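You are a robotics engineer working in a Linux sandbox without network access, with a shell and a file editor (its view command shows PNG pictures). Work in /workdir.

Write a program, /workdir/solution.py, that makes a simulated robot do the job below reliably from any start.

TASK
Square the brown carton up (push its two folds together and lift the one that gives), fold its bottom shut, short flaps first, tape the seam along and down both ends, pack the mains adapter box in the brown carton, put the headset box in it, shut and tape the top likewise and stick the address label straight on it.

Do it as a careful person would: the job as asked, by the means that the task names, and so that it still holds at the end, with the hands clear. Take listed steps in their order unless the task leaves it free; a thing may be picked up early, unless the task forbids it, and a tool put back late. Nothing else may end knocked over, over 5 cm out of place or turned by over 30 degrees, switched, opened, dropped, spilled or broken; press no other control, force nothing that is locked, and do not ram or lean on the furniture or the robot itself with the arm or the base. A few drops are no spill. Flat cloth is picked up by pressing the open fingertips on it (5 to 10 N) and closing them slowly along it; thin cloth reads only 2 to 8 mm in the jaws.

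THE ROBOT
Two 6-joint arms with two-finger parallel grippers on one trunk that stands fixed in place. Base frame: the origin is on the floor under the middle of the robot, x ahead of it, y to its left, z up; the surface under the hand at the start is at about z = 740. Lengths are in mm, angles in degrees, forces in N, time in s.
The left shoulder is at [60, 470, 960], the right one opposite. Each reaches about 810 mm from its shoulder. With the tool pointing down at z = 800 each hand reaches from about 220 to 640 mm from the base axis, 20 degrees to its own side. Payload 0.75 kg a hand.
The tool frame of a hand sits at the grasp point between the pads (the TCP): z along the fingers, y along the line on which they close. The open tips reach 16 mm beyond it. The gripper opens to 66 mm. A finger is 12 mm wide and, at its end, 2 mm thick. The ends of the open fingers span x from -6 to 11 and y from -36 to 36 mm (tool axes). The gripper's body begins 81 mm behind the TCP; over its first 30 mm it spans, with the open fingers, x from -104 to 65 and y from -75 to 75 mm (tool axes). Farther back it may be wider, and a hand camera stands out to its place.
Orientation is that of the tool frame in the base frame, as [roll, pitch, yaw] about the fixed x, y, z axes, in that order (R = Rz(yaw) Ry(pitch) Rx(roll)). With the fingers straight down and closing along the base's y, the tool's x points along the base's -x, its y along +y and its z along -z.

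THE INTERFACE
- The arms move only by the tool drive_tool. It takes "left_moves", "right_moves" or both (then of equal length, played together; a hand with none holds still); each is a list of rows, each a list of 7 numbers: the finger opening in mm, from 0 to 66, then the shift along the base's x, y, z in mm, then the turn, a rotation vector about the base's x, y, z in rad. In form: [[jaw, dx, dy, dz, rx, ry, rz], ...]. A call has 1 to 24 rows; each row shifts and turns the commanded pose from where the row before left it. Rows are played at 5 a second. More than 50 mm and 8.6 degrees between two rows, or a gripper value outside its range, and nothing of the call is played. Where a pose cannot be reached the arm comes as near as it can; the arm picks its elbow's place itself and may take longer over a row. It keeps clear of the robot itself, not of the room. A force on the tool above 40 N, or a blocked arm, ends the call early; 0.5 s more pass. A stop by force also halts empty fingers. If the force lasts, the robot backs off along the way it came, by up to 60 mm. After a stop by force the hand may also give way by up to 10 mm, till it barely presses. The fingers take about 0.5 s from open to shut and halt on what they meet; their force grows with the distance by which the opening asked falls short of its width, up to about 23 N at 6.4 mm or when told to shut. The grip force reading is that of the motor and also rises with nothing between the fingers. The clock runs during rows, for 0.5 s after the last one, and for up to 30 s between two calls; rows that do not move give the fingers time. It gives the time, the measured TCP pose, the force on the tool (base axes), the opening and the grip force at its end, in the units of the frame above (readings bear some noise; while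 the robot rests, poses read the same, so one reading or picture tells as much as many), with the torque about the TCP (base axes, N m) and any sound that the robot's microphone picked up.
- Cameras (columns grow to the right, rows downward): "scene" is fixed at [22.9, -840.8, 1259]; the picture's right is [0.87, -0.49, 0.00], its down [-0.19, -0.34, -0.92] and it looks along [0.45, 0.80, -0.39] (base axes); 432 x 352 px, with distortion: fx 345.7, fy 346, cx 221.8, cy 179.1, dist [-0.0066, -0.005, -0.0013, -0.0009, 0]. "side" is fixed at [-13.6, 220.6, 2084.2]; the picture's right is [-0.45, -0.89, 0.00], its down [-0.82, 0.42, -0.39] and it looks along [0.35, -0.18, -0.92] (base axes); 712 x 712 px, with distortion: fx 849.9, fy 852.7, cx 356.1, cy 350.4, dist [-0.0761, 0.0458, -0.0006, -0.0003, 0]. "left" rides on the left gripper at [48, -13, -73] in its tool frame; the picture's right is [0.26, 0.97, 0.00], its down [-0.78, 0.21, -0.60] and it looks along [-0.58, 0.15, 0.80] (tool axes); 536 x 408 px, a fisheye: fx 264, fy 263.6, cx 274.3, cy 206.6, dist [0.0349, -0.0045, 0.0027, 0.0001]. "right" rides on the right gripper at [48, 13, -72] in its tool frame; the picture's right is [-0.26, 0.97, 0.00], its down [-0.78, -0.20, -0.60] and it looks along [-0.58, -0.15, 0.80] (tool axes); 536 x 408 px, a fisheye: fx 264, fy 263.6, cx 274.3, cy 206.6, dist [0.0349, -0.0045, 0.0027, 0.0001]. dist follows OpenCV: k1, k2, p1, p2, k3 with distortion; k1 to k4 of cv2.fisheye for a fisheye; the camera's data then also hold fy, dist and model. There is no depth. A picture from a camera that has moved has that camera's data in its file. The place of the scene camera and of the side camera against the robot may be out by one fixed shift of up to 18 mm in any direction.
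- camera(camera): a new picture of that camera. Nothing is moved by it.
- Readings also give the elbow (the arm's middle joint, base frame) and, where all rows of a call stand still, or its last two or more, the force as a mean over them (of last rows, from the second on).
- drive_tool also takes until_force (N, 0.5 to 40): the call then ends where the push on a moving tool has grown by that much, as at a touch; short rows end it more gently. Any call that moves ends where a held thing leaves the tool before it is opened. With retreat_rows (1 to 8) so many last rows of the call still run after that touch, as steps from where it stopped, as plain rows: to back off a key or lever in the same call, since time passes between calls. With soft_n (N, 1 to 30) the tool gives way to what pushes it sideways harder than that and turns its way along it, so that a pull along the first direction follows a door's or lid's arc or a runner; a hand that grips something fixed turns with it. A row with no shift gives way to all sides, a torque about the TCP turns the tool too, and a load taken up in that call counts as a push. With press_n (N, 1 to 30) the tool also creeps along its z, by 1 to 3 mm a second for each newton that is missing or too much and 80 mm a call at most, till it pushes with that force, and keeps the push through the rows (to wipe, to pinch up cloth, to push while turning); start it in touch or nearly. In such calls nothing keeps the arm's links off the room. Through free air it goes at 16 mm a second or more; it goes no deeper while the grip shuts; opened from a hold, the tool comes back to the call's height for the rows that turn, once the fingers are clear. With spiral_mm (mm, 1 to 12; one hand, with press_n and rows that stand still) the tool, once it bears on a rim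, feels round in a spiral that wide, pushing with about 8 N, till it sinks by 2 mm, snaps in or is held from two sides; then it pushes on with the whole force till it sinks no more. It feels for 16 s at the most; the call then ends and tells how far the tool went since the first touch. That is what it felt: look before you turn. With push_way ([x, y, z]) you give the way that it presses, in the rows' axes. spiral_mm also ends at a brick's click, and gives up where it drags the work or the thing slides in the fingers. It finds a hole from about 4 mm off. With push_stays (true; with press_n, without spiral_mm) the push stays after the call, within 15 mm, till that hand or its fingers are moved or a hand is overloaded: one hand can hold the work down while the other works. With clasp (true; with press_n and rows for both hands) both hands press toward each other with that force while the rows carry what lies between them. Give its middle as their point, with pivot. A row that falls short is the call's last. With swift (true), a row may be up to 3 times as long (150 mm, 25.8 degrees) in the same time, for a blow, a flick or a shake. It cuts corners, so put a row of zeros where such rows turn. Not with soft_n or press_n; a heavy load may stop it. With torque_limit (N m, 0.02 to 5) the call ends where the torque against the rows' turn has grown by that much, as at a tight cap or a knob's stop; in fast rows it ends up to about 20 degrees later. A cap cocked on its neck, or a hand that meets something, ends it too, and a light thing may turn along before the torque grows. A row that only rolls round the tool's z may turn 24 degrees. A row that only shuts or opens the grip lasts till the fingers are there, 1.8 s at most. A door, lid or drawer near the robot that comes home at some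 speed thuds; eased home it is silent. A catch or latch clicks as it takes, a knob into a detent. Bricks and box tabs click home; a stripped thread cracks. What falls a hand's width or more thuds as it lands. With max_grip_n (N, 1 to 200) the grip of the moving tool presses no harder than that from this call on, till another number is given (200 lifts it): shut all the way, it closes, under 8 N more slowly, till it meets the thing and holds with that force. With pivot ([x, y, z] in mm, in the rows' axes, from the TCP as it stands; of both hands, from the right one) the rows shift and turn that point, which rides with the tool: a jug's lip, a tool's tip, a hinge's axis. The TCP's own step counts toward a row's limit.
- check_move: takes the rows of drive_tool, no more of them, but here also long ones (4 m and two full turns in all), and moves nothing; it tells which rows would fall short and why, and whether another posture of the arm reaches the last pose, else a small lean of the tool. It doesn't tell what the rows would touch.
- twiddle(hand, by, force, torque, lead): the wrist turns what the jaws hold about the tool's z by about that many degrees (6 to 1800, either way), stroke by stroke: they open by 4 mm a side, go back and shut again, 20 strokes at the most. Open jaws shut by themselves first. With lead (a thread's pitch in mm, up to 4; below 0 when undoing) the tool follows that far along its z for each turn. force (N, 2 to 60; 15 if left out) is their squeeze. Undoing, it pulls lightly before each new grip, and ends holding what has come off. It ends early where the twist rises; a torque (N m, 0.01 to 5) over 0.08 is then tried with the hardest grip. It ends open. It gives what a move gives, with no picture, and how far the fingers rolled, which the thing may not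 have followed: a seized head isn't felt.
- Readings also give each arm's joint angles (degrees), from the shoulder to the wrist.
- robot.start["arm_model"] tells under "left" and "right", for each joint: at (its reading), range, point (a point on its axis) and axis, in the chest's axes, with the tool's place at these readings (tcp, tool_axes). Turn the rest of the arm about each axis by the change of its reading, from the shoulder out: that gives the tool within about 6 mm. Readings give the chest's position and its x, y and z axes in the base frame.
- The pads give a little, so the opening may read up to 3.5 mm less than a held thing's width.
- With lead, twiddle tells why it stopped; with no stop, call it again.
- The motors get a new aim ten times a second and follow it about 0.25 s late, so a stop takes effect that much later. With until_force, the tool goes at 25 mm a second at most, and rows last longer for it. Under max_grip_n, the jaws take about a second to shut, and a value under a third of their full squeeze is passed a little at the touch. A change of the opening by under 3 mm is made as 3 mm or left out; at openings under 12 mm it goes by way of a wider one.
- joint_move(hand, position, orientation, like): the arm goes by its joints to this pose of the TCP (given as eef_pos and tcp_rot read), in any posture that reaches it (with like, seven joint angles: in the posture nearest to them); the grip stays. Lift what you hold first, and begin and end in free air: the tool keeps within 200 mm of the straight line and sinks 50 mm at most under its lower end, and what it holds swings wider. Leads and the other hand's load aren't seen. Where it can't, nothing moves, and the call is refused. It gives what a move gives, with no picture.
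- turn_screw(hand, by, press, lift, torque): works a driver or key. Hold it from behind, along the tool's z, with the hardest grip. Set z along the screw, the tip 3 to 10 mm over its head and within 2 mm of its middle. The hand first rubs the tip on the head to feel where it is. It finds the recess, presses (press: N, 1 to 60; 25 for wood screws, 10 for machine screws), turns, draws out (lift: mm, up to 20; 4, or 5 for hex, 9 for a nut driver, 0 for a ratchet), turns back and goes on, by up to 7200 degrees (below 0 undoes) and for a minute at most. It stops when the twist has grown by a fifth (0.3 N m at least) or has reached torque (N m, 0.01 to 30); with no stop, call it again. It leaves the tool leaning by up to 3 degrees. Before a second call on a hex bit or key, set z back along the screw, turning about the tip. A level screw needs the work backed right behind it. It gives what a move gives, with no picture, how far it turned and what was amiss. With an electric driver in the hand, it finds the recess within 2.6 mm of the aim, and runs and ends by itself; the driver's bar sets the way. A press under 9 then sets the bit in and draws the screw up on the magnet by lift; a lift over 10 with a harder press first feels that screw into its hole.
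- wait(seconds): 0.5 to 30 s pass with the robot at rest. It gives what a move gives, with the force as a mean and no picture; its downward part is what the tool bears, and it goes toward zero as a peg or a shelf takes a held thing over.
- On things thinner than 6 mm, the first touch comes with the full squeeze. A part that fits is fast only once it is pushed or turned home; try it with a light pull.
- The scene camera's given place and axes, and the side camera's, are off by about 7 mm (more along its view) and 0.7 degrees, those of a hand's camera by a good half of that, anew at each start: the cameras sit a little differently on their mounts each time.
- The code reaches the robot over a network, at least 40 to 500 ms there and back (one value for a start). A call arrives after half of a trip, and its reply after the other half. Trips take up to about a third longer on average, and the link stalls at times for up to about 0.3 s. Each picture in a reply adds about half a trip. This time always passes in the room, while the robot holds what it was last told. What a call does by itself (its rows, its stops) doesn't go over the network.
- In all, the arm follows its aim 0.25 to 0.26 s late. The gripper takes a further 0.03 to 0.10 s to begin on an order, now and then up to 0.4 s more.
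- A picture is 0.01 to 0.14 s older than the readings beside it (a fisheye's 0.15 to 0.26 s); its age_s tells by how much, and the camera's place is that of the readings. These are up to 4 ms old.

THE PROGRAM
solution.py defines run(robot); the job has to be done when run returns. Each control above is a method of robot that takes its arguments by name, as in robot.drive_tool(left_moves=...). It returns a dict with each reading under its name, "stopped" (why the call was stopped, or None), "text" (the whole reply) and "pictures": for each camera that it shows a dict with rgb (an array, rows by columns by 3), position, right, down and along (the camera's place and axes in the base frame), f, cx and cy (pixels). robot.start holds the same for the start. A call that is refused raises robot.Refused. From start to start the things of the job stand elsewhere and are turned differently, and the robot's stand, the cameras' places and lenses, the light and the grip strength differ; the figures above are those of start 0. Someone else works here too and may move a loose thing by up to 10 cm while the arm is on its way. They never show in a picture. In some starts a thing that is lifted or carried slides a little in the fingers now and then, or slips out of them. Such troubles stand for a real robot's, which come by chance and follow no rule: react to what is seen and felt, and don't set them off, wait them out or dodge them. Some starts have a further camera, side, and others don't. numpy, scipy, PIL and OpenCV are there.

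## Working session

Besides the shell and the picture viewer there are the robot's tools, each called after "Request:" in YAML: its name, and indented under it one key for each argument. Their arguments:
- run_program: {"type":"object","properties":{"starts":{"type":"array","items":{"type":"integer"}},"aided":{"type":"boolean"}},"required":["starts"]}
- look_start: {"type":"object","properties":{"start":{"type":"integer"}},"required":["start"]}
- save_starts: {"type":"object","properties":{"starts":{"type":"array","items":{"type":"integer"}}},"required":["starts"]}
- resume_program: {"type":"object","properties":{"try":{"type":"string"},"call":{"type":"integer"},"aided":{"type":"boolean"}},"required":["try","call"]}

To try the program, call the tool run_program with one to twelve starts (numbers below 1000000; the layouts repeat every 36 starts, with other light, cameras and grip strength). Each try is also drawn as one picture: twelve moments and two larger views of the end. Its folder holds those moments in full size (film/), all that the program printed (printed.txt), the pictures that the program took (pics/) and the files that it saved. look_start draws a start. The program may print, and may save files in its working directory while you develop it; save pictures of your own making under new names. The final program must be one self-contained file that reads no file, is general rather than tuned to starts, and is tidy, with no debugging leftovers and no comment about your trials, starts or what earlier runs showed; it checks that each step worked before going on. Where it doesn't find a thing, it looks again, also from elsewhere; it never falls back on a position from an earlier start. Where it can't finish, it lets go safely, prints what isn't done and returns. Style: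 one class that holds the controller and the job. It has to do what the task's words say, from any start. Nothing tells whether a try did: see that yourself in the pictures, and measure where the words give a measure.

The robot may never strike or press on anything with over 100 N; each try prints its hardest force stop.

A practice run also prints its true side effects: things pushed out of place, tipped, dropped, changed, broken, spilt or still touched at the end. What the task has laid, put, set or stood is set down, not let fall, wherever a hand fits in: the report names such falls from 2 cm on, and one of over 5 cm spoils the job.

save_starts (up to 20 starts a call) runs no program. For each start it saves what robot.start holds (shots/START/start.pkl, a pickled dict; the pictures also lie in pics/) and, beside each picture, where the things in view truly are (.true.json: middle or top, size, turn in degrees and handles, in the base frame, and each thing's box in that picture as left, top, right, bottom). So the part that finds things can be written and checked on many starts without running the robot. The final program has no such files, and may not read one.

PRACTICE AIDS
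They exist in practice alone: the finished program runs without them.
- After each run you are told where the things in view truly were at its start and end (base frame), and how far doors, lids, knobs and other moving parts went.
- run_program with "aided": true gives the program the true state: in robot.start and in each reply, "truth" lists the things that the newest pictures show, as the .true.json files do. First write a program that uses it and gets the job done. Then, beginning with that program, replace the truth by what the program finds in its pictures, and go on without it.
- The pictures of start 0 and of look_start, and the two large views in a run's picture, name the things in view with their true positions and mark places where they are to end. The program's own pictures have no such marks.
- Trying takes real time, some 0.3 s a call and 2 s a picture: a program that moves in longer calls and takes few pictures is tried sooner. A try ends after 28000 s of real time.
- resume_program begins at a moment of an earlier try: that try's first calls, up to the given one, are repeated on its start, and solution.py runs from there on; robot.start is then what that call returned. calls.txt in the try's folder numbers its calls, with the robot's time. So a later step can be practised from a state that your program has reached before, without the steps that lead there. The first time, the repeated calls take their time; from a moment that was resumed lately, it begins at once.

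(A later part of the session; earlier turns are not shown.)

```bash
cd /workdir; sed -n 420,800p src/main.py
```

```text
            self.along, self.across = heading(carton[2]), heading(carton[2] + 90)
        if self.trial is not None:
            blend = np.linspace(0, 1, 9)[:, None, None]
            edges = np.vstack([(part[:4] * blend + part[4:] * (1 - blend)).reshape(-1, 3)
                               for _, part in self.carton_shape(self.carton)])
            edges = edges[edges[:, 0] > 190]
            self.trial["points"] += [edges, edges[::3] + (edges.mean(0) - edges[::3]) * (0.5, 0.5, 0)]

    def at(self, a, b, z):
        return vec(*self.carton[:2], (self.top or TABLE) + z) + a * self.along + b * self.across

    # ---------------------------------------------------------------- seeing

    def set_up_camera(self, hand):
        picture = self.robot.start["pictures"][hand]
        axes = Rotation.from_euler("xyz", self.robot.start[hand + "_tcp_rot"], degrees=True).as_matrix()
        self.mount[hand] = (axes.T @ (vec(*picture["position"]) - self.robot.start[hand + "_eef_pos"]),
                            axes.T @ np.array([picture["right"], picture["down"], picture["along"]]).T)
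        lens = np.array([[picture["f"], 0, picture["cx"]], [0, picture["fy"], picture["cy"]], [0, 0, 1]])
        pinhole = np.array([[FOCAL, 0, CENTRE[0]], [0, FOCAL, CENTRE[1]], [0, 0, 1]])
        self.lens[hand] = cv2.fisheye.initUndistortRectifyMap(lens, vec(*picture["dist"]), EYE, pinhole, PICTURE,
                                                              cv2.CV_16SC2)

    def viewpoint(self, hand, target, yaw, tilt, distance, roll=0):
        """A pose from which the hand's camera sees a target clear of the fingers."""
        camera = target - distance * lean(heading(yaw), tilt)
        outward = (camera - SHOULDER[hand]) * vec(1, 1, 0)
        camera -= unit(outward) * max(0, norm(outward) - math.sqrt(560 ** 2 - (camera[2] - 830) ** 2))
        axes = frame(target - camera, -heading(yaw)) @ rot(Z, roll) @ rot(Y, 15)
        return self.pose(camera, axes, 66, part=self.mount[hand][0])

    def snap(self, *hands):
        """New views: hue (log red and blue over green) and log brightness, each against the table's."""
        self.settle()
        views = []
        for hand in hands:
            rgb = self.robot.camera(camera=hand)["pictures"][hand]["rgb"]
            views.append(self.develop(hand, rgb, self.joints(hand) - self.offset[hand]))
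        return views

    def develop(self, hand, rgb, read):
        flat = cv2.remap(np.ascontiguousarray(rgb), *self.lens[hand], cv2.INTER_LINEAR)
        red, green, blue = cv2.split(np.log(cv2.GaussianBlur(flat.astype(np.float32), (0, 0), 0.8) + 4))
        hue = np.stack([red - green, blue - green, np.maximum(np.maximum(red, green), blue)])
        if hand not in self.tint:
            lit = hue[:, hue[2] > np.percentile(hue[2], 45)]
            tint = np.median(lit[:, abs(lit[0] - np.percentile(lit[0], 14)) < 0.02], 1)
            for _ in range(4):
                tint = np.median(lit[:, np.hypot(lit[0] - tint[0], lit[1] - tint[1]) < 0.08], 1)
            self.tint[hand] = tint.astype(np.float32)[:, None, None]
        return {"hand": hand, "read": read, "hue": hue - self.tint[hand], "colour": None}

    @staticmethod
    def colour(view, name):
        """A map that is 1 where a view has a colour, -1 where it has not and 0 on the dark robot."""
        def vivid(strength, least):
            nearby = cv2.dilate(np.where(light > -1.5, strength, 0), np.ones((7, 7), np.uint8))
            return strength - np.maximum(least, 0.4 * nearby)

        if view["colour"] != name:
            r, b, light = view["hue"]
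            leads = {"table": lambda: (0.1 - r, r + 0.3, 0.13 - b, b + 0.2),
                     "card": lambda: (r - b - 0.31, 0.12 - b, r - 0.12),
                     "blue": lambda: (b - r - 0.3, b - 0.2),
                     "teal": lambda: (vivid(np.minimum(b - 0.8 * r, 8 * b), 0.12), 0.4 - b),
                     "pink": lambda: (vivid(np.minimum(r - 0.19, 1.5 * (b - 0.15)), 0.1),),
                     "dark": lambda: (-0.3 * (light + 0.7),),
                     "white": lambda: (light / 2 + 0.02, (r + b - 0.1) / 1.5, r + 0.1, 0.35 - r, b + 0.03, 0.35 - b)}[name]()
            level = np.clip(10 * np.minimum.reduce(leads), -1, 1)
            if name in ("teal", "pink", "white"):
                level = cv2.morphologyEx(level, cv2.MORPH_CLOSE, cv2.getStructuringElement(cv2.MORPH_ELLIPSE, (9, 9)))
            if name in ("teal", "pink"):
                level[(level < 0) & (light > 0.2) & (b > 0.08) & (abs(r - 0.1) < 0.22)] = 0
            if name not in ("white", "dark"):
                level[(light < -1.9) | ((light < -0.5) & (abs(r - 0.19) < 0.13) & (abs(b - 0.15) < 0.17))] = 0
            view.update(colour=name, level=level)
        return view["level"]

    def eye(self, view, error=np.zeros(12)):
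        """A view's camera position and axes, given further errors of the joints and of the mount."""
        hand = view["hand"]
        position, axes = self.tool(hand, view["read"] + self.offset[hand] + error[:6])
        place, turn = self.remounted(hand, error[6:])
        return position + axes @ place, axes @ turn

    def remounted(self, hand, error):
        """A camera's place and axes on its hand, shifted and turned about the fingertips."""
        place, turn = self.mount[hand]
        twist = rot(error[3:], norm(error[3:]))
        return TIP + twist @ (place - TIP) + error[:3], twist @ turn

    @staticmethod
    def project(points, eye, wobble=np.zeros(6)):
        seen = (points - eye[0]) @ eye[1] @ rot(wobble[3:], norm(wobble[3:])) + wobble[:3]
        return np.clip(CENTRE + FOCAL * seen[:, :2] / np.maximum(seen[:, 2:], 5), -4000, 4000)

    @staticmethod
    def outlines(parts, pixels):
        """For each colour of a shape: its silhouette, and the corners round each of its parts."""
        result, first = {}, 0
        for colour, part in parts:
            hull = first + cv2.convexHull(pixels[first:first + len(part)].astype(np.float32), returnPoints=False)[:, 0]
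            if colour not in result:
                result[colour] = np.zeros(PICTURE[::-1], np.uint8), []
            cv2.fillConvexPoly(result[colour][0], np.round(8 * pixels[hull]).astype(np.int32), 1, shift=3)
            result[colour][1].append(hull)
            first += len(part)
        return result

    def coverage(self, views, parts):
        """Pixels of a shape's silhouette that have its colour, less those that have not."""
        points, total = np.vstack([part for _, part in parts]), 0
        for view in views:
            for colour, (mask, _) in self.outlines(parts, self.project(points, self.eye(view))).items():
                total += cv2.mean(self.colour(view, colour), mask)[0] * cv2.countNonZero(mask)
        return total

    def edges(self, view, parts, pixels, reach):
        """Samples along a silhouette: two corners, the blend, the normal, and the way to the seen edge."""
        samples = []
        for colour, (mask, hulls) in self.outlines(parts, pixels).items():
            a, b = np.concatenate(hulls), np.concatenate([np.roll(hull, -1) for hull in hulls])
            length = np.hypot(*(pixels[b] - pixels[a]).T)
            count = np.minimum(length / 7 + 0.7, 80).astype(int)
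            k = np.repeat(np.arange(len(a)), count)
            t = ((np.arange(len(k)) - (np.cumsum(count) - count)[k] + 0.5) / count[k])[:, None]
            a, b = a[k], b[k]
            point = pixels[a] * (1 - t) + pixels[b] * t
            normal = (pixels[b] - pixels[a])[:, ::-1] * (1, -1) / length[k, None]
            keep = np.flatnonzero((np.abs(point - CENTRE) < CENTRE - 6).all(1))
            for way in (2, 5):
                beyond = np.round(point[keep] + way * normal[keep]).astype(int)
                keep = keep[mask[beyond[:, 1], beyond[:, 0]] == 0]
            if not len(keep):
                continue
            steps = np.arange(-reach - 3, reach + 4)
            line = (point[keep, None] + steps[:, None] * normal[keep, None]).astype(np.float32)
            level = cv2.remap(self.colour(view, colour), line, None, cv2.INTER_LINEAR)
            inner, outer = level[:, 3:-4], level[:, 4:-3]
            crossing = (inner > 0) & (outer <= 0) & (level[:, :-7] > 0.3) & (level[:, 7:] < -0.3)
            way = np.where(crossing, steps[3:-4] + inner / np.maximum(inner - outer, 1e-6), np.inf)
            way = way[np.arange(len(way)), np.abs(way).argmin(1)]
            known = np.isfinite(way) | (np.abs(level[:, [reach, reach + 6]]) > 0.3).all(1)
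            samples.append(np.column_stack([a[keep], b[keep], t[keep], normal[keep], way])[known])
        return np.vstack(samples) if samples else np.zeros((0, 6))

    def fit(self, views, shape, guess, spread, reaches=(24, 14, 8, 5, 4, 4), eye=None, wobble=1):
        """Fit shape(values) to the edges in the views. Gives the values, and how many edge samples
        agree with them and what share that is."""
        size = len(guess)
        spread = np.r_[spread, np.tile(wobble * WOBBLE, len(views))]
        guess, moved = np.r_[guess, np.zeros(6 * len(views))], np.zeros(len(spread))
        for reach in reaches:
            values = guess + moved * spread
            trials = np.vstack([values + 0.01 * np.diag(spread), values])
            parts = shape(values[:size])
            clouds = [np.vstack([part for _, part in shape(trial[:size])]) for trial in trials[:size]]
            cloud, slopes, ways, looked = np.vstack([part for _, part in parts]), [], [], 0
            for i, view in enumerate(views):
                own = slice(size + 6 * i, size + 6 * i + 6)
                camera = eye(view, values) if eye else self.eye(view)
                pixels = self.project(cloud, camera, values[own])
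                samples = self.edges(view, parts, pixels, reach)
                looked += len(samples)
                samples = samples[np.isfinite(samples[:, 5])]
                a, b, t = samples[:, 0].astype(int), samples[:, 1].astype(int), samples[:, 2:3]
                slope = np.zeros((len(samples), len(values)))
                for j in (*range(size), *range(own.start, own.stop)):
                    shift = self.project(clouds[j] if j < size else cloud, eye(view, trials[j]) if eye else camera,
                                         trials[j, own]) - pixels
                    slope[:, j] = 100 * ((shift[a] * (1 - t) + shift[b] * t) * samples[:, 3:5]).sum(1)
                slopes.append(slope)
                ways.append(samples[:, 5])
            slope, way, step = np.vstack(slopes), np.concatenate(ways), np.zeros(len(values))
            for scale in (reach, reach / 2, reach / 3, reach / 4):
                weighted = slope.T / (1 + ((way - slope @ step) / scale) ** 2) / max(2, reach / 2) ** 2
                step = np.linalg.solve(weighted @ slope + np.eye(len(values)), weighted @ way - moved)
            moved += step
        agree = int((np.abs(way - slope @ step) < 2).sum())
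        return (guess + moved * spread)[:size], agree, agree / max(looked, 1)

    def locate(self, views, shape, guesses, spread, tries=3):
        """The best fit that starts from one of the most promising guesses."""
        guesses = sorted(guesses, key=lambda guess: -self.coverage(views, shape(guess)))[:tries]
        fits = [self.fit(views, shape, guess, spread) for guess in guesses]
        return max(fits, key=lambda fit: fit[1] * fit[2] ** 2, default=(None, 0, 0))

    def blobs(self, views, colour, z, least, most):
        """The middles of patches of a colour that, at height z, have an area within bounds."""
        found = []
        for view in views:
            count, _, stats, middles = cv2.connectedComponentsWithStats((self.colour(view, colour) > 0).astype(np.uint8))
            position, axes = self.eye(view)
            for area, middle in zip(stats[1:count, 4], middles[1:]):
                ray = axes @ np.r_[(middle - CENTRE) / FOCAL, 1]
                if area > 60 and ray[2] < -0.4:
                    depth = (z - position[2]) / ray[2]
                    point = (position + depth * ray)[:2]
                    if (least < area * (depth / FOCAL) ** 2 / -ray[2] < most and 170 < point[0] < 800
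                            and -800 < point[1] < 520 and all(norm(point - other) > 25 for other in found)):
                        found.append(point)
        return found

    def carton_shape(self, carton):
        """The carton's walls and flaps; with no top height it lies on a long wall."""
        x, y, yaw, skew = carton[:4]
        long, short = 110 * X, 75 * heading(skew)
        corners, unit_block, parts = (-long - short, long - short, long + short, short - long), grid(*[(0, 1)] * 3), []
        for i, fold in enumerate(carton[4:8]):
            a, b, half = corners[i], corners[(i + 1) % 4], 46.5 if i % 2 else 50.5
            run = unit(b - a)
            out = cross(run, Z)
            wall = np.array([b - a + 2 * run, 3.5 * out, (2 * half + (5 * (i % 2) + 1) * (self.top == UPRIGHT)) * -Z])
            parts.append(a - run + half * Z + unit_block @ wall)
            for up, angle in ((Z, fold), (-Z, 0))[:1 if self.top == UPRIGHT else 2]:
                face = cos(angle) * out + sin(angle) * up
                flap = np.array([b - a - 7 * run, 3.5 * face, 75 * (cos(angle) * up - sin(angle) * out)])
                parts.append(a + 3.5 * run + 1.75 * (out - face) + half * up + unit_block @ flap)
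        if self.top == UPRIGHT:
            parts.append(corners[0] - 51 * Z + unit_block @ np.array([2 * long, 2 * short, 3.5 * Z]))
        if self.top is None:
            axes, middle = rot(Z, yaw) @ rot(X, 90), vec(x, y, TABLE + 3.5 + 75 * sin(skew))
        else:
            axes, middle = rot(Z, yaw), vec(x, y, self.top - 50.5)
        return [("card", middle + part @ axes.T) for part in parts]

    @staticmethod
    def thing_shape(name, place, floor=TABLE):
        if name == GUN:
            return [("blue", placed(part, place, GUN_Z)) for part in GUN_PARTS]
        if name == LABEL:
            return [("white", placed(grid((-57, 57), (-38, 38), (0,)), place, LABEL_Z + floor - TABLE))]
        colour, size = BOXES[name]
        return [(colour, placed(grid((-0.5, 0.5), (-0.5, 0.5), (0, 1)) * size, place, floor))]

    def find(self, name, views, near=None, floor=TABLE):
        """The place of a box, the label or the gun in these views, or None."""
        def shape(place):
            return self.thing_shape(name, place, floor)

        if near is not None:
            place, agree, share = self.fit(views, shape, near, vec(20, 20, 12))
            if agree > 15 and share > 0.75:
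                return place
        if name == GUN:
            guesses = [np.r_[middle - (rot(Z, yaw) @ vec(35, 10, 0))[:2], yaw]
                       for middle in self.blobs(views, "blue", GUN_Z + 24, 1500, 6000) for yaw in range(-180, 180, 10)]
        else:
            colour, z = ("white", LABEL_Z + floor - TABLE) if name == LABEL else (BOXES[name][0], floor + 25)
            guesses = [np.r_[middle, yaw] for middle in self.blobs(views, colour, z, 2000, 12000)
                       for yaw in range(-90, 90, 15)]
        if near is not None:
            guesses = [guess for guess in guesses if norm(guess[:2] - near[:2]) < 180]
        place, agree, share = self.locate(views, shape, guesses, vec(20, 20, 12), 6 if name == LABEL else 3)
        return place if agree > 15 and share > 0.6 else None

    def calibrate(self, views):
        """Find the errors of the joint readings and camera mounts from views of the flat carton."""
        def shape(values):
            return self.carton_shape(np.r_[values[:3], 2, np.zeros(4)])

        def eye(view, values):
            return self.eye(view, values[3:15] if view["hand"] == "left" else values[15:27])

        for hand in HANDS:
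            shift, agree, _ = self.fit(
                [view for view in views if view["hand"] == hand],
                lambda _: [("dark", FINGER_END), ("dark", FINGER_END * vec(1, -1, 1))], np.zeros(3), vec(4, 4, 4),
                (30, 24, 14, 8, 5, 4), lambda _, values: self.remounted(hand, np.r_[values[:3], 0, 0, 0]), 0.05)
            self.expect(agree > 100, f"the {hand} camera does not show the fingers")
            self.mount[hand] = self.remounted(hand, np.r_[shift, 0, 0, 0])
        errors = vec(1.2, 0.4, 0.5, 3, 3, 3, 0.4, 0.4, 0.4, 0.4, 0.4, 0.4)
        values, agree, share = self.fit(views, shape, np.r_[self.carton[:3], np.zeros(24)],
                                        np.r_[40, 40, 10, errors, errors], (50, 40, 28, 18, 12, 8, 5, 4, 4), eye)
        self.expect(agree > 200 and share > 0.7, "the flat carton's outline is not clear")
        for hand, error in zip(HANDS, values[3:].reshape(2, 12)):
            self.mount[hand] = self.remounted(hand, error[6:])
            self.offset[hand], self.aim[hand] = self.offset[hand] + error[:6], self.aim[hand] + error[:6]
        self.assume(np.r_[values[:3], 2], None)

    def find_flat_carton(self, views):
        def shape(place):
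            return self.carton_shape(np.r_[place, 2, np.zeros(4)])

        guesses = [np.r_[middle + shift, yaw] for middle in self.blobs(views, "card", TABLE, 20000, 130000)
                   for shift in grid((-40, 0, 40), (-40, 0, 40)) for yaw in range(-170, 0, 20)]
        self.expect(guesses, "the carton is not in view")
        self.assume(np.r_[max(guesses, key=lambda guess: self.coverage(views, shape(guess))), 2], None)

    def map_table(self, views):
        """Find the table's front edge, its bare parts and the foot of what stands at its back."""
        cells, votes = grid(XS, YS, (TABLE,)), []
        for view in views:
            eye = self.eye(view)
            pixels = np.where(((cells - eye[0]) @ eye[1][:, 2:] > 20), self.project(cells, eye), -9)
            votes.append(cv2.remap(self.colour(view, "table"), pixels.reshape(len(XS), -1, 2).astype(np.float32), None,
                                   cv2.INTER_LINEAR))
        votes = np.array(votes)
        bare = cv2.morphologyEx((votes.max(0) > 0.5).astype(np.uint8), cv2.MORPH_OPEN, np.ones((3, 3), np.uint8))
        columns = bare.sum(0) > 8
        self.expect(columns.any(), "the table is not in view")
        self.edge = float(np.percentile(XS[bare.argmax(0)][columns], 30))
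        near = {name: (np.hypot(*(cells[:, :2] - place[:2]).T) < (75 if name in BOXES else 110)).reshape(bare.shape)
                for name, place in self.things.items()}
        corners = np.vstack([part for _, part in self.carton_shape(self.carton)])[:, :2]
        outline = cv2.convexHull(((corners - (XS[0], YS[0])) / 10)[:, ::-1].round().astype(np.int32))
        under = cv2.fillConvexPoly(np.zeros_like(bare), outline, 1) > 0
        hidden = (bare == 0) & ~under & (votes.sum(0) < -0.5) & (XS[:, None] > self.edge + 300) & columns
        self.bare = bare > 0
        for name, covered in near.items():
            hidden &= ~covered
            self.bare |= covered & ~under & (XS[:, None] > self.edge) & columns & (name in BOXES)
        hidden = cv2.morphologyEx(hidden.astype(np.uint8), cv2.MORPH_OPEN, np.ones((5, 7), np.uint8))
        self.backdrop = np.where(hidden.any(0), XS[hidden.argmax(0)] - 5, 1000)

    def survey(self):
        """Look over the table, calibrate the arms on the flat carton and find the things."""
        views = []
        for hand in HANDS:
            self.anchor(hand, self.viewpoint(hand, vec(420, -190 * SIDE[hand], TABLE), 15 * SIDE[hand], 15, 410))
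        views += self.snap(*HANDS)
        self.find_flat_carton(views)
        middle = self.at(0, 0, 0)
        for left, right in (((vec(560, 100, TABLE), -30, 25, 400), (vec(470, -520, TABLE), 0, 15, 400)),
                            ((middle, -80, 42, 420), (vec(640, -330, TABLE), 15, 32, 400)),
                            ((vec(620, -60, TABLE), -35, 42, 430), (middle, 85, 42, 420)),
                            ((middle, -50, 32, 380, 55), (middle, 75, 35, 400, -55)),
                            ((middle, -85, 38, 400, -50), (middle, 40, 25, 360, 50))):
            self.swing(self.viewpoint("left", *left), self.viewpoint("right", *right))
            views += self.snap(*HANDS)
        self.calibrate(views)
        for name in (ADAPTER, HEADSET, LABEL, GUN):
            place = self.find(name, views)
            if place is not None:
                self.things[name] = place
        self.map_table(views)

    def viewpoints(self, hands, target, distance, tilt, change=0):
        """Poses from which hands see a target from their own side, or from so far round it."""
        poses = {}
        for hand in hands:
            way = target - SHOULDER[hand]
            poses[hand] = self.viewpoint(hand, target, math.degrees(math.atan2(way[1], way[0])) + SIDE[hand] * change,
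                                         tilt, distance)
        return poses

    def fit_carton(self, views, skew=2, long=2, short=2):
        """Fit the carton, given the doubt about its skew and flaps; search widely if that fits badly."""
        spread, reaches = vec(20, 20, 8, skew, long, short, long, short), (36, 24, 14, 8, 5, 4, 4)
        fits, guess = [self.fit(views, self.carton_shape, self.carton, spread, reaches)], self.carton
        if fits[0][2] < 0.85:
            sweeps = [np.pad(grid(*[range(-100, 101, 25)] * 2, (-20, 0, 20)), ((0, 0), (0, 5)))]
            sweeps += [np.outer(range(-90, 91, 15), np.eye(8)[i]) for i in range(3, 8) if spread[i] > 5]
            for steps in 2 * sweeps:
                guess = max((option for option in guess + steps if option[3] > -5 and -50 < min(option[4:])
                             and max(option[3:]) < 100), default=guess,
                            key=lambda option: self.coverage(views, self.carton_shape(option)) - 5 * norm(option - self.carton))
            fits.append(self.fit(views, self.carton_shape, guess, spread, reaches))
        return max(fits, key=lambda fit: fit[1] * fit[2] ** 2)

    def look_at_carton(self, hands=HANDS, **doubt):
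        """Measure the carton, and look from elsewhere as long as it is unclear."""
        target, views = self.at(0, 0, -20 if self.top else 30), []
        for change in (0, 30, -25):
            self.swing(**self.viewpoints(hands, target, 370, 42, change))
            views += self.snap(*hands)
            if len(views) > 1:
                carton, agree, share = self.fit_carton(views, **doubt)
                if agree > 80 and share > 0.7:
                    self.assume(carton, self.top)
                    return views
        raise RuntimeError("the carton does not look as it should")

    def glance(self, hands=HANDS, **doubt):
        """Make sure, from where the hands hover, that the carton is still there."""
        if self.trial is None:
            carton, agree, share = self.fit_carton(self.snap(*hands), **doubt)
            self.expect(agree > 30 and share > 0.6 and norm(carton[:2] - self.carton[:2]) < 30, "the carton has moved")
            self.assume(carton, self.top)

    def look_for(self, name, hand):
```

```bash
cd /workdir; sed -n 800,1180p src/main.py
```

```text
    def look_for(self, name, hand):
        """Find a thing again: from where the hand is, then from above its last place, then all about."""
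        last = self.things.get(name)
        spots = [] if last is None else [None, last[:2]]
        for spot in spots + [vec(x, -y * SIDE[hand]) for x, y in ((380, 300), (560, 300), (420, 60), (420, 540))]:
            if spot is not None:
                self.swing(**self.viewpoints([hand], vec(*spot, TABLE), 380, 15))
            place = self.find(name, self.snap(hand), last)
            if place is not None:
                self.things[name] = place
                return last is not None and norm(place[:2] - last[:2]) < 12 and abs(wrap(place[2] - last[2], 180)) < 8
        raise RuntimeError(f"the {name} is not to be seen")

    def close_in(self, name, hand, hover):
        """Bring a hand to hover() until a look from there finds the thing where it was thought to be."""
        for _ in range(4):
            self.swing(**{hand: hover()})
            if self.look_for(name, hand):
                return
        raise RuntimeError(f"the {name} does not stay in one place")

    # ---------------------------------------------------------------- erecting the carton

    def drag_motion(self, shift):
        """Slide the flat carton under the fingertips of the nearer hand, or of both if it is to turn."""
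        now = self.carton[:3]
        hands = HANDS if shift[2] else [HANDS[int(2 * now[1] + shift[1] < 0)]]

        def press(hand, share, up=0, down=0, pull=0):
            start, point, end = (placed(100 * SIDE[hand] * (len(hands) - 1) * X, now + part * shift, TABLE + 10)
                                 for part in (0, share, 1))
            outward = unit((start - SHOULDER[hand]) * vec(1, 1, 0))
            return self.pose(point + up * Z + 2 * pull * unit(end - start), frame(lean(outward, 15), -outward), 66,
                             pull * unit(end - start) - down * Z)

        self.swing(**{hand: press(hand, 0, 90) for hand in hands})
        for step, stages in ((15, [(0, 15), (0, 0, 7)]), (12, [(0, 0, 7, 3), (1, 0, 7, 3), (1,), (1, 15)]), (30, [(1, 105)])):
            self.move(**{hand: [press(hand, *stage) for stage in stages] for hand in hands}, step=step)
        for share in (0.5, 1):
            self.assume(np.r_[now + share * shift, 2], None)

    def push_folds(self, twist, height=2.5, force=13):
        """Push the folds together and lift the right one till the walls part, then open them wide.
        Only a push that runs between the two layers parts them, so it is made with the fingertips'
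        corners: the left ones on the table, turned by a twist, the right ones at a height above it."""
        floor = dict.fromkeys(HANDS, 0)

        def at_fold(hand, skew, push, out=0, up=0):
            if hand == "left":
                toward, point = heading(self.carton[2] + twist), self.at(-186 - out, 0, 3 + up * (up > 9))
                tilt, jaw, force = 22 + skew / 20 + abs(twist) / 5, 0, push * (self.along - Z / 5)
            else:
                toward, point = -self.along, self.at(35 + 151 * cos(skew) + out, 0, 3.6 + 148 * sin(skew) + up)
                tilt, jaw, force = 22, 66, -push * self.along
            return self.pose(point + floor[hand] * Z, frame(lean(toward, tilt), toward), jaw, force, CORNER)

        def span():
            return norm(self.fingertip("left") - self.fingertip("right"))

        self.swing(*(at_fold(hand, 0, 0, 14, 110) for hand in HANDS))
        self.glance()
        self.both(at_fold, [(0, 0, 11, 14)], step=25)
        floor = dict.fromkeys(HANDS, -3.5)
        self.both(at_fold, [(0, 0, 9)] * 2, step=4)
        if self.trial is None:
            floor = {hand: self.fingertip(hand)[2] - TABLE - 2.2 for hand in HANDS}
            self.expect(max(floor.values()) < 7, "a hand cannot get down to the table")
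        self.both(at_fold, [(0, 0, 8, height), (0, 0, -1, height), (0, 5, -1, height), (0, 9, -1, height)], step=3)
        flat = span()
        self.both(at_fold, [(6, 10), (9, force), (9, force), (28, 11)], step=6)
        parted = self.trial or span() < flat - 6
        if parted:
            self.both(at_fold, [(36, 8), (45, 7, 0, -3), (60, 6, 0, -5), (75, 5, 0, -6), (65, 3, 0, -5), (50, 1),
                                (40, 0, 4), (28, 0, 16, 15)], step=10)
        else:
            self.both(at_fold, [(2, 7), (2, 0, 2), (2, 0, 14, 15)], step=10)
        self.both(at_fold, [(20, 0, 30, 130)])
        if parted:
            self.assume(np.r_[self.at(-8, 0, 0)[:2], self.carton[2], 26], None)

    def stand_motion(self, grasp, to=None):
        """Pinch the raised fold, roll the carton in the air and stand it with its bottom flaps up."""
        slope, inward = grasp
        skew, hold = self.carton[3], frame(vec(cos(inward), -sin(inward), 0), Y)
        hinge, fold = self.at(-110 - 75 * cos(skew), 0, 0), self.at(110 + 71 * cos(skew), 0, 146 * sin(skew) + 3)

        def lying(angle):
            toward = -cos(angle) * self.along - sin(angle) * Z
            return np.array([toward, -self.across, cross(self.across, toward)]).T

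        def raised(angle):
            return hinge - 370 * lying(angle)[:, 0]

        def grip(point, axes, jaw, back=0):
            return self.pose(point + axes @ vec(14, 15, 0), axes @ hold, jaw, part=back * Z)

        self.swing(right=grip(fold + 70 * Z, lying(slope), 66, 70))
        self.move(right=[grip(fold, lying(slope), 66, 50), grip(fold, lying(slope), 66)], step=18)
        self.move(right=[grip(fold + 10 * Z, lying(slope - 2), 30), grip(raised(17) - 8 * self.along, lying(24), 0)]
                  + [grip(raised(20), lying(20), 0)] * 3, step=10)
        self.expect(self.trial or self.gap("right") > 3, "the raised fold is not between the fingers")
        self.held["right"] = CARTON
        lifted, standing = lying(5), np.array([Y, Z, X]).T
        halfway = Rotation.from_rotvec(rotvec(standing @ lifted.T) / 2).as_matrix() @ lifted
        self.move(right=grip(raised(20) + 80 * Z, lifted, 0), step=20)
        if to is None:
            return
        foot = vec(to[0], to[1] - 185, SLEEVE - 50.5)
        self.move(right=[grip(foot + 110 * Z, halfway, 0), grip(foot + 60 * Z, standing, 0)], step=20)
        self.move(right=[grip(foot - 3 * Z, standing, jaw) for jaw in (0, 0, 12, 20, 30, 45, 66)], step=8)
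        self.held["right"] = None
        self.assume(np.r_[to[:2], -97, 17], SLEEVE)
        self.move(right=[grip(foot, standing, 66, 60), grip(foot + 130 * Z, standing, 66, 80)], step=20)

    def square_motion(self, to):
        """Take the standing sleeve by its short flaps and shear it past square, so that it stays open."""
        def pinch(hand, middle, yaw, skew, jaw, up=0, out=0):
            side, short = SIDE[hand], heading(yaw + skew)
            point = vec(*middle, SLEEVE + 43) + side * (
                110 * heading(yaw) - (55 if hand == "left" else 42) * short + out * cross(short, Z))
            return self.pose(point, frame(lean(short, 30 * (hand == "left")), -short), jaw, part=TIP + up * Z)

        self.swing(*(pinch(hand, self.carton[:2], *self.carton[2:4], 44, 90, 8) for hand in HANDS))
        self.glance(skew=5)
        now, place = (self.carton[:2], *self.carton[2:4]), to[:2]
        self.both(pinch, [(*now, 44, 45, 8)])
        self.both(pinch, [(*now, 44, 0, 8), (*now, 20, 0, 2)] + [(*now, 0)] * 3, step=10)
        self.expect(self.trial or min(map(self.gap, HANDS)) > 0.8, "a short flap is not between the fingers")
        stages = [((now[0] + place) / 2, -90, 50), (place, -90, 90), (place + (0, 15), -95, 140), (place, -80, 100),
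                  (place, to[2] - 4, 72)]
        self.both(pinch, [(*stage, 0) for stage in stages], turn=5)
        self.both(pinch, [(*stages[-1], 40)] * 2 + [(*stages[-1], 40, 70)])
        for middle, yaw, skew in stages:
            self.assume(np.r_[middle, yaw, skew], SLEEVE)

    # ---------------------------------------------------------------- flaps

    def fold_short_flaps(self, to):
        """Pinch both short flaps, bring the carton square to its place, and push them in past level."""
        def on_flap(hand, carton, fold, jaw, tilt=0, radius=46, up=0, centred=False):
            side, short = SIDE[hand], heading(carton[2] + carton[3])
            inward = -side * cross(short, Z)
            if centred:
                fold = self.carton[6 - side]
            point = (vec(*carton[:2], self.top + up) + side * (110 * heading(carton[2]) + 8 * short)
                     + (radius * sin(fold) - 2 * cos(fold)) * inward + (radius * cos(fold) + 2 * sin(fold)) * Z)
            axes = frame(lean(inward, tilt), -short)
            return self.pose(point, axes, jaw, part=TIP - side * Y * (2 if centred else max(jaw, 4) / 2))

        self.swing(*(on_flap(hand, self.carton, 0, 56, 0, 46, 70, True) for hand in HANDS))
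        self.glance()
        now, square = self.carton, np.r_[to, 94 if self.top == SLEEVE else 90]
        self.both(on_flap, [(now, 0, jaw, 0, 46, 0, True) for jaw in (56, 20, 0, 0, 0)], step=15)
        self.expect(self.trial or min(map(self.gap, HANDS)) > 0.8, "a short flap is not between the fingers")
        self.both(on_flap, [(square, 0, 0)], step=15, turn=4)
        self.both(on_flap, [(square, *stage) for stage in (
            (6, 0, -3), (14, 0, -3), (22, 8, 0), (30, 16, 4), (38, 24, 10), (46, 34, 16, 48), (55, 44, 22, 50),
            (65, 50, 28, 52), (80, 50, 34, 54), (95, 50, 34, 54), (110, 50, 34, 54))], step=8)
        self.both(on_flap, [(square, 80, 50, 34, 54), (square, 55, 50, 30, 56), (square, 25, 50, 20, 100)], step=15)
        self.assume(np.r_[to[:2], to[2] + 3, 88, now[4], 56, now[6], 56], self.top)

    def on_long_flap(self, side, fold, jaw, roll, down=0, back=0, centred=False):
        """The left hand near the left end of the far (side 1) or near (side -1) long flap."""
        inward = -side * self.across
        point = (self.at(-72 - 12 * side, side * 75, 3) + (46 * sin(fold) - 2 * cos(fold)) * inward
                 + (46 * cos(fold) + 2 * sin(fold)) * Z)
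        axes = rot(cross(Z, inward), roll) @ frame(lean(self.along, 42 if self.top == SLEEVE else 28), -self.along)
        return self.pose(point, axes, jaw, -down * Z, TIP + side * Y * (2 if centred else max(jaw, 4) / 2) + back * Z)

    def fold_long_flaps(self):
        """The right hand keeps the short flaps down, then the far flap, while the left folds the long ones.
        The left hand ends astride the seam and holds them all shut."""
        def over_short_flaps(z, jaw, a, back=0):
            axes = rot(Z, -4) @ rot(self.along, 16) @ frame(lean(-self.along, 28), -self.across)
            return self.pose(self.at(-a, 4, z), axes, jaw, part=TIP + Y * (jaw / 2 + 1) + back * Z)

        def over_far_flap(z, force=0):
            return self.pose(self.at(55, 35, z), frame(lean(-self.along, 20), -self.along), 0, -force * Z)

        def push(side, *stages, step=8):
            self.move([self.on_long_flap(side, *stage) for stage in stages], step=step)

        def pinch(side, jaw, back=0):
            fold = self.carton[5 + side]
            return self.on_long_flap(side, fold, jaw, max(fold, 0), 0, back, True)

        def take(side):
            self.swing(pinch(side, 36, 80))
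            self.glance(["left"], long=4)
            self.move([pinch(side, 36, 60)] + [pinch(side, jaw) for jaw in (36, 0, 0, 0, 0)], step=15)
            self.expect(self.trial or self.gap("left") > 0.8, "a long flap is not between the fingers")
            return [(fold, 0, fold + 4, down) for fold, down in ((10, 4), (26, 5.5), (42, 7))
                    if fold > min(self.carton[5 + side], 41)]

        home = (52, 0, 53, 8), (60, 0, 55, 8), (66, 22, 38, 8), (70, 34, 20, 9), (76, 44, 6, 10), (84, 46, 0, 10), (91, 46, 0, 11)
        near, far = self.carton[4:8:2]
        if max(near, far) < 25:
            first = take(1)
            self.swing(right=over_short_flaps(110, 64, 52))
            self.move(right=over_short_flaps(45, 64, 60))
            self.move(right=[over_short_flaps(z, 64, a) for z, a in ((25, 56), (8, 50), (-8, 44), (-20, 32))], step=8)
            push(1, *first)
            self.move(right=[over_short_flaps(-8, 50, 20, 8), over_short_flaps(5, 50, 10, 80)], step=15)
            self.move(right=over_short_flaps(30, 50, -60, 120))
            push(1, *home)
        elif far < 42:
            push(1, *take(1), *home)
        self.swing(right=over_far_flap(110))
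        self.move(right=over_far_flap(45))
        self.move(right=[over_far_flap(4), over_far_flap(3, 10)], step=8)
        self.assume(np.r_[self.carton[:5], 90, 90, 90], self.top)
        if far < 42:
            push(1, (85, 46, 0), (60, 46, 0, 0, 80), step=25)
        if near < 42:
            push(-1, *take(-1), *home)
        else:
            self.swing(self.astride_seam(-75, 110))
            self.move([self.astride_seam(-50, 60), self.astride_seam(-50, 30)], step=15)
        self.move([self.astride_seam(-52, 4, 9, 56), self.astride_seam(-50, 2, 15, 56)], step=8)
        self.assume(np.r_[self.carton[:3], np.full(5, 90)], self.top)
        self.move(right=self.shifted("right", 30 * Z))
        self.move(right=self.shifted("right", 60 * self.along - 60 * self.across + 20 * Z))

    def astride_seam(self, a, z, force=0, jaw=66, b=0):
        return self.pose(self.at(a, b, z), frame(lean(self.along, 45), -self.along), jaw, -force * Z)

    # ---------------------------------------------------------------- tape

    @staticmethod
    def gun_grip(pitch, u=-40, depth=0):
        """The TCP in the gun's frame, and the tool's axes in it."""
        return vec(u, -16.5, -depth), frame(vec(sin(pitch), 0, -cos(pitch)), X)

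    def at_gun(self, twist, jaw, up=0, tip=0, tilt=0):
        """The right hand on the handle of the gun, which is tipped up about its nose."""
        place = self.things[GUN]
        point, axes = self.gun_grip(8, -38, 5)
        gun, nose = rot(Z, place[2]), placed(NOSE, place, GUN_Z)
        point = nose + rot(gun[:, 1], tip) @ gun @ (point - NOSE) + up * Z
        return self.pose(point, rot(gun[:, 1], -tilt) @ rot(Z, twist) @ gun @ axes, jaw, part=NOUGHT)

    def gun_twist(self):
        def motion(twist):
            self.swing(right=self.at_gun(twist, 50, 130))
            self.move(right=[self.at_gun(twist, 0), self.at_gun(twist, 0, 0, 36, 9), self.at_gun(twist, 0, 130, 36, 9)])

        return self.choose(range(-16, 17, 4), motion, lambda twist: abs(twist) / 6, ignore=[GUN])[0]

    def take_gun(self):
        """Grip the handle lightly and tip the gun up till its tail lies against the hand, then grip hard."""
        home = self.things[GUN]
        self.close_in(GUN, "right", lambda: self.at_gun(self.gun_twist(), 66, 130))
        twist = self.gun_twist()
        self.move(right=self.at_gun(twist, 50, 40))
        self.move(right=self.at_gun(twist, 50), step=10)
        self.move(right=[self.at_gun(twist, 0)] * 7, max_grip_n=18)
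        self.expect(12 < self.gap("right") < 30, "the gun's handle is not between the fingers")
        self.move(right=[self.at_gun(twist, 0, 0, 0.8 * arc, arc ** 2 / 225) for arc in range(5, 46, 5)], step=8)
        self.move(right=[self.at_gun(twist, 0, 0, 36, 9)] * 4, max_grip_n=200)
        self.grip, self.held["right"] = self.gun_grip(51), GUN
        self.move(right=self.shifted("right", 30 * Z), step=8)
        self.move(right=self.shifted("right", 100 * Z))
        if norm(home[:2] - self.things[GUN][:2]) < 30:
            self.things[GUN] = home

    def measure_grip(self):
        """See how the gun really lies in the fingers."""
        def grip(values):
            point, axes = self.gun_grip(*values[:3])
            return point, rot(X, values[3]) @ rot(Z, values[4]) @ axes

        def shape(values):
            point, axes = grip(values)
            return [("blue", (part - point) @ axes) for part in GUN_PARTS]

        values, agree, share = self.fit(self.snap("right"), shape, vec(49, -46, 8, 0, 0), vec(6, 10, 5, 1, 0.7),
                                        (50, 36, 24, 14, 8, 5, 4), lambda view, _: self.mount["right"], 0.2)
        self.expect(agree > 15 and share > 0.35, "the gun does not lie in the hand as it should")
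        self.grip = grip(values)

    def put_gun_back(self):
        twist = self.gun_twist()
        self.swing(right=self.at_gun(twist, 0, 110, 45))
        self.move(right=self.at_gun(twist, 0, 10, 45), step=15)
        self.move(right=[self.at_gun(twist, 0, 0, tip) for tip in range(40, -1, -5)], step=8)
        self.grip = self.held["right"] = None
        self.move(right=[self.at_gun(twist, jaw) for jaw in (0, 50, 50, 50)])
        self.move(right=self.at_gun(twist, 50, 160))

    def roller(self, a, z, pitch, forward=0, down=0, b=6):
        """The gun's roller at a point of the seam, pressing along it and down, the gun pitched over it."""
        nose = cos(pitch) * self.along - sin(pitch) * Z
        gun = np.array([nose, cross(nose, self.across), -self.across]).T
        arm, force = gun @ (ROLLER - self.grip[0]), forward * self.along - down * Z
        axes = rot(self.across, cross(arm, force) @ self.across / 250) @ gun @ self.grip[1]
        return self.pose(self.at(a, b, z), axes, 0, force, axes.T @ arm)

    def tape_motion(self):
        """Roll up the right end, along the seam and down the left end, feeling for each, and tear the tape off."""
        miss = np.zeros(2)

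        def roll(*stages, step):
            self.move(right=[self.roller(a + miss[0], z + miss[1], *rest) for a, z, *rest in stages], step=step)

        def feel(axis, *stages):
            for repeat in range(3):
                roll(*(stages[-1:] * 2 if repeat else stages), step=8)
                lag = self.lag("right") @ (self.along, Z)[axis]
                miss[axis] -= np.clip(lag, -10, 10)
                if abs(lag) < 5:
                    return
            raise RuntimeError("the roller does not meet the carton")

        def beside_seam(z, force=0):
            axes = frame(lean(rot(Z, -58) @ self.along, 48), -Z) @ rot(Z, 295)
            return self.pose(self.at(-30, 53, z), axes, 0, -force * Z)

        low, pitch = (-80, 30) if self.top == SLEEVE else (-74, 33)
        roll((150, -58, 112), step=30)
        feel(0, (125, -58, 112), (125, -58, 112, -10))
        roll((124, -2, 112, -10), (124, 12, 110, -3), (124, 32, 105), (94, 32, 98), step=6)
        feel(1, (94, 17, 96), (94, 16, 96, 0, 10))
        roll((min(102, 102 + self.lag("right") @ self.along), 16, 97, 0, 10), step=6)
        feel(1, (50, 15, 85, 0, 10))
        self.move([self.astride_seam(-50, 3, 0, 56), self.astride_seam(-60, 20), self.astride_seam(-70, 60, b=30)])
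        self.swing(beside_seam(50))
        self.move([beside_seam(3), beside_seam(3, 15)], step=10)
        miss[0] = min(miss[0], 0)
        feel(1, (-30, 15, 68, 0, 10), (-85, 15, 47, 0, 10, 8))
        roll((-106, 15, 40, 0, 10, 9), (-110, 15, 35, 0, 3, 9), (-138, 16, 30, 0, 0, 9), (-138, -8, 30, 0, 0, 9), step=6)
        feel(0, (-125, -8, 30, 0, 0, 9), (-125, -8, 30, 10, 0, 9))
        roll((-124, low, pitch, 10, 0, 9), step=6)
        roll((-130, low, pitch + 1), (-150, -60, 45), (-170, -20, 60), (-185, 40, 75), step=12)
        self.move([beside_seam(3), beside_seam(28)])
        self.move(self.shifted("left", vec(60, 120, 55)))
        roll((-100, 110, 85), step=30)

    # ---------------------------------------------------------------- turning over and packing

    def carry_motion(self, to):
        """Take the carton by its end walls between the fingers' edges and set it down at a place."""
        def clasp(hand, place, z, out, force=0):
            inward = -SIDE[hand] * heading(place[2])
            point = vec(*place[:2], self.top - 18 + z) - (113.5 + out) * inward
            return self.pose(point, frame(lean(inward, 20), -inward), 66, force * inward, -8 * X)

        self.swing(*(clasp(hand, self.carton, 90, 25) for hand in HANDS))
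        self.glance()
        now = self.carton
        self.both(clasp, [(now, 0, 20)])
        self.both(clasp, [(now, 0, 0), (now, 0, 0, 5)], step=8)
        self.both(clasp, [(now, 8, 0, 5), (to, 8, 0, 5), (to, -2, 0, 5), (to, 0, 0), (to, 0, 20)], step=20, turn=4)
        self.both(clasp, [(to, 90, 30)])
        self.assume(np.r_[to[:3], now[3:]], self.top)

    def flip_motion(self):
        """Clasp the end walls between shut fingertips and roll the carton over onto its taped bottom."""
        def clasp(hand, z, roll, out, force=0, pitch=14):
            inward, up = -SIDE[hand] * self.along, rot(self.along, -roll) @ Z
            pitch *= cos(roll)
            point = vec(*self.carton[:2], z) - (113.5 + out) * inward
            return self.pose(point, frame(cos(pitch) * inward - sin(pitch) * up, cross(self.along, up)), 0, force * inward)

        self.swing(*(clasp(hand, 940, 0, 40, 0, 30) for hand in HANDS))
        self.both(clasp, [(831, 0, 20)])
        self.both(clasp, [(831, 0, 0), (831, 0, 0, 8)], step=8)
        self.held = dict.fromkeys(HANDS, CARTON)
        self.both(clasp, [(861, 0, 0, 8, 10), (930, 0, 0, 8, 0)], step=12)
        self.both(clasp, [(930, roll, 0, 8, 0) for roll in range(15, 181, 15)])
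        self.both(clasp, [(858, 180, 0, 8, 10)], step=20)
        self.both(clasp, [(825, 180, 0, 8)], step=8)
        self.held = dict.fromkeys(HANDS)
        self.both(clasp, [(828, 180, 0), (828, 180, 20), (948, 180, 50, 0, 30)])
        self.assume(np.r_[self.carton[:3], 90], UPRIGHT)

    def splay_motion(self):
        """Bend both long flaps outward to make room for a hand between them."""
        def pinch(hand, fold, jaw, back=0, force=0):
            side = SIDE[hand]
            outward, toward = side * self.across, -side * self.along
            point = self.at(side * 15, side * 77, 3) + 50 * (cos(fold) * Z + sin(fold) * outward)
```

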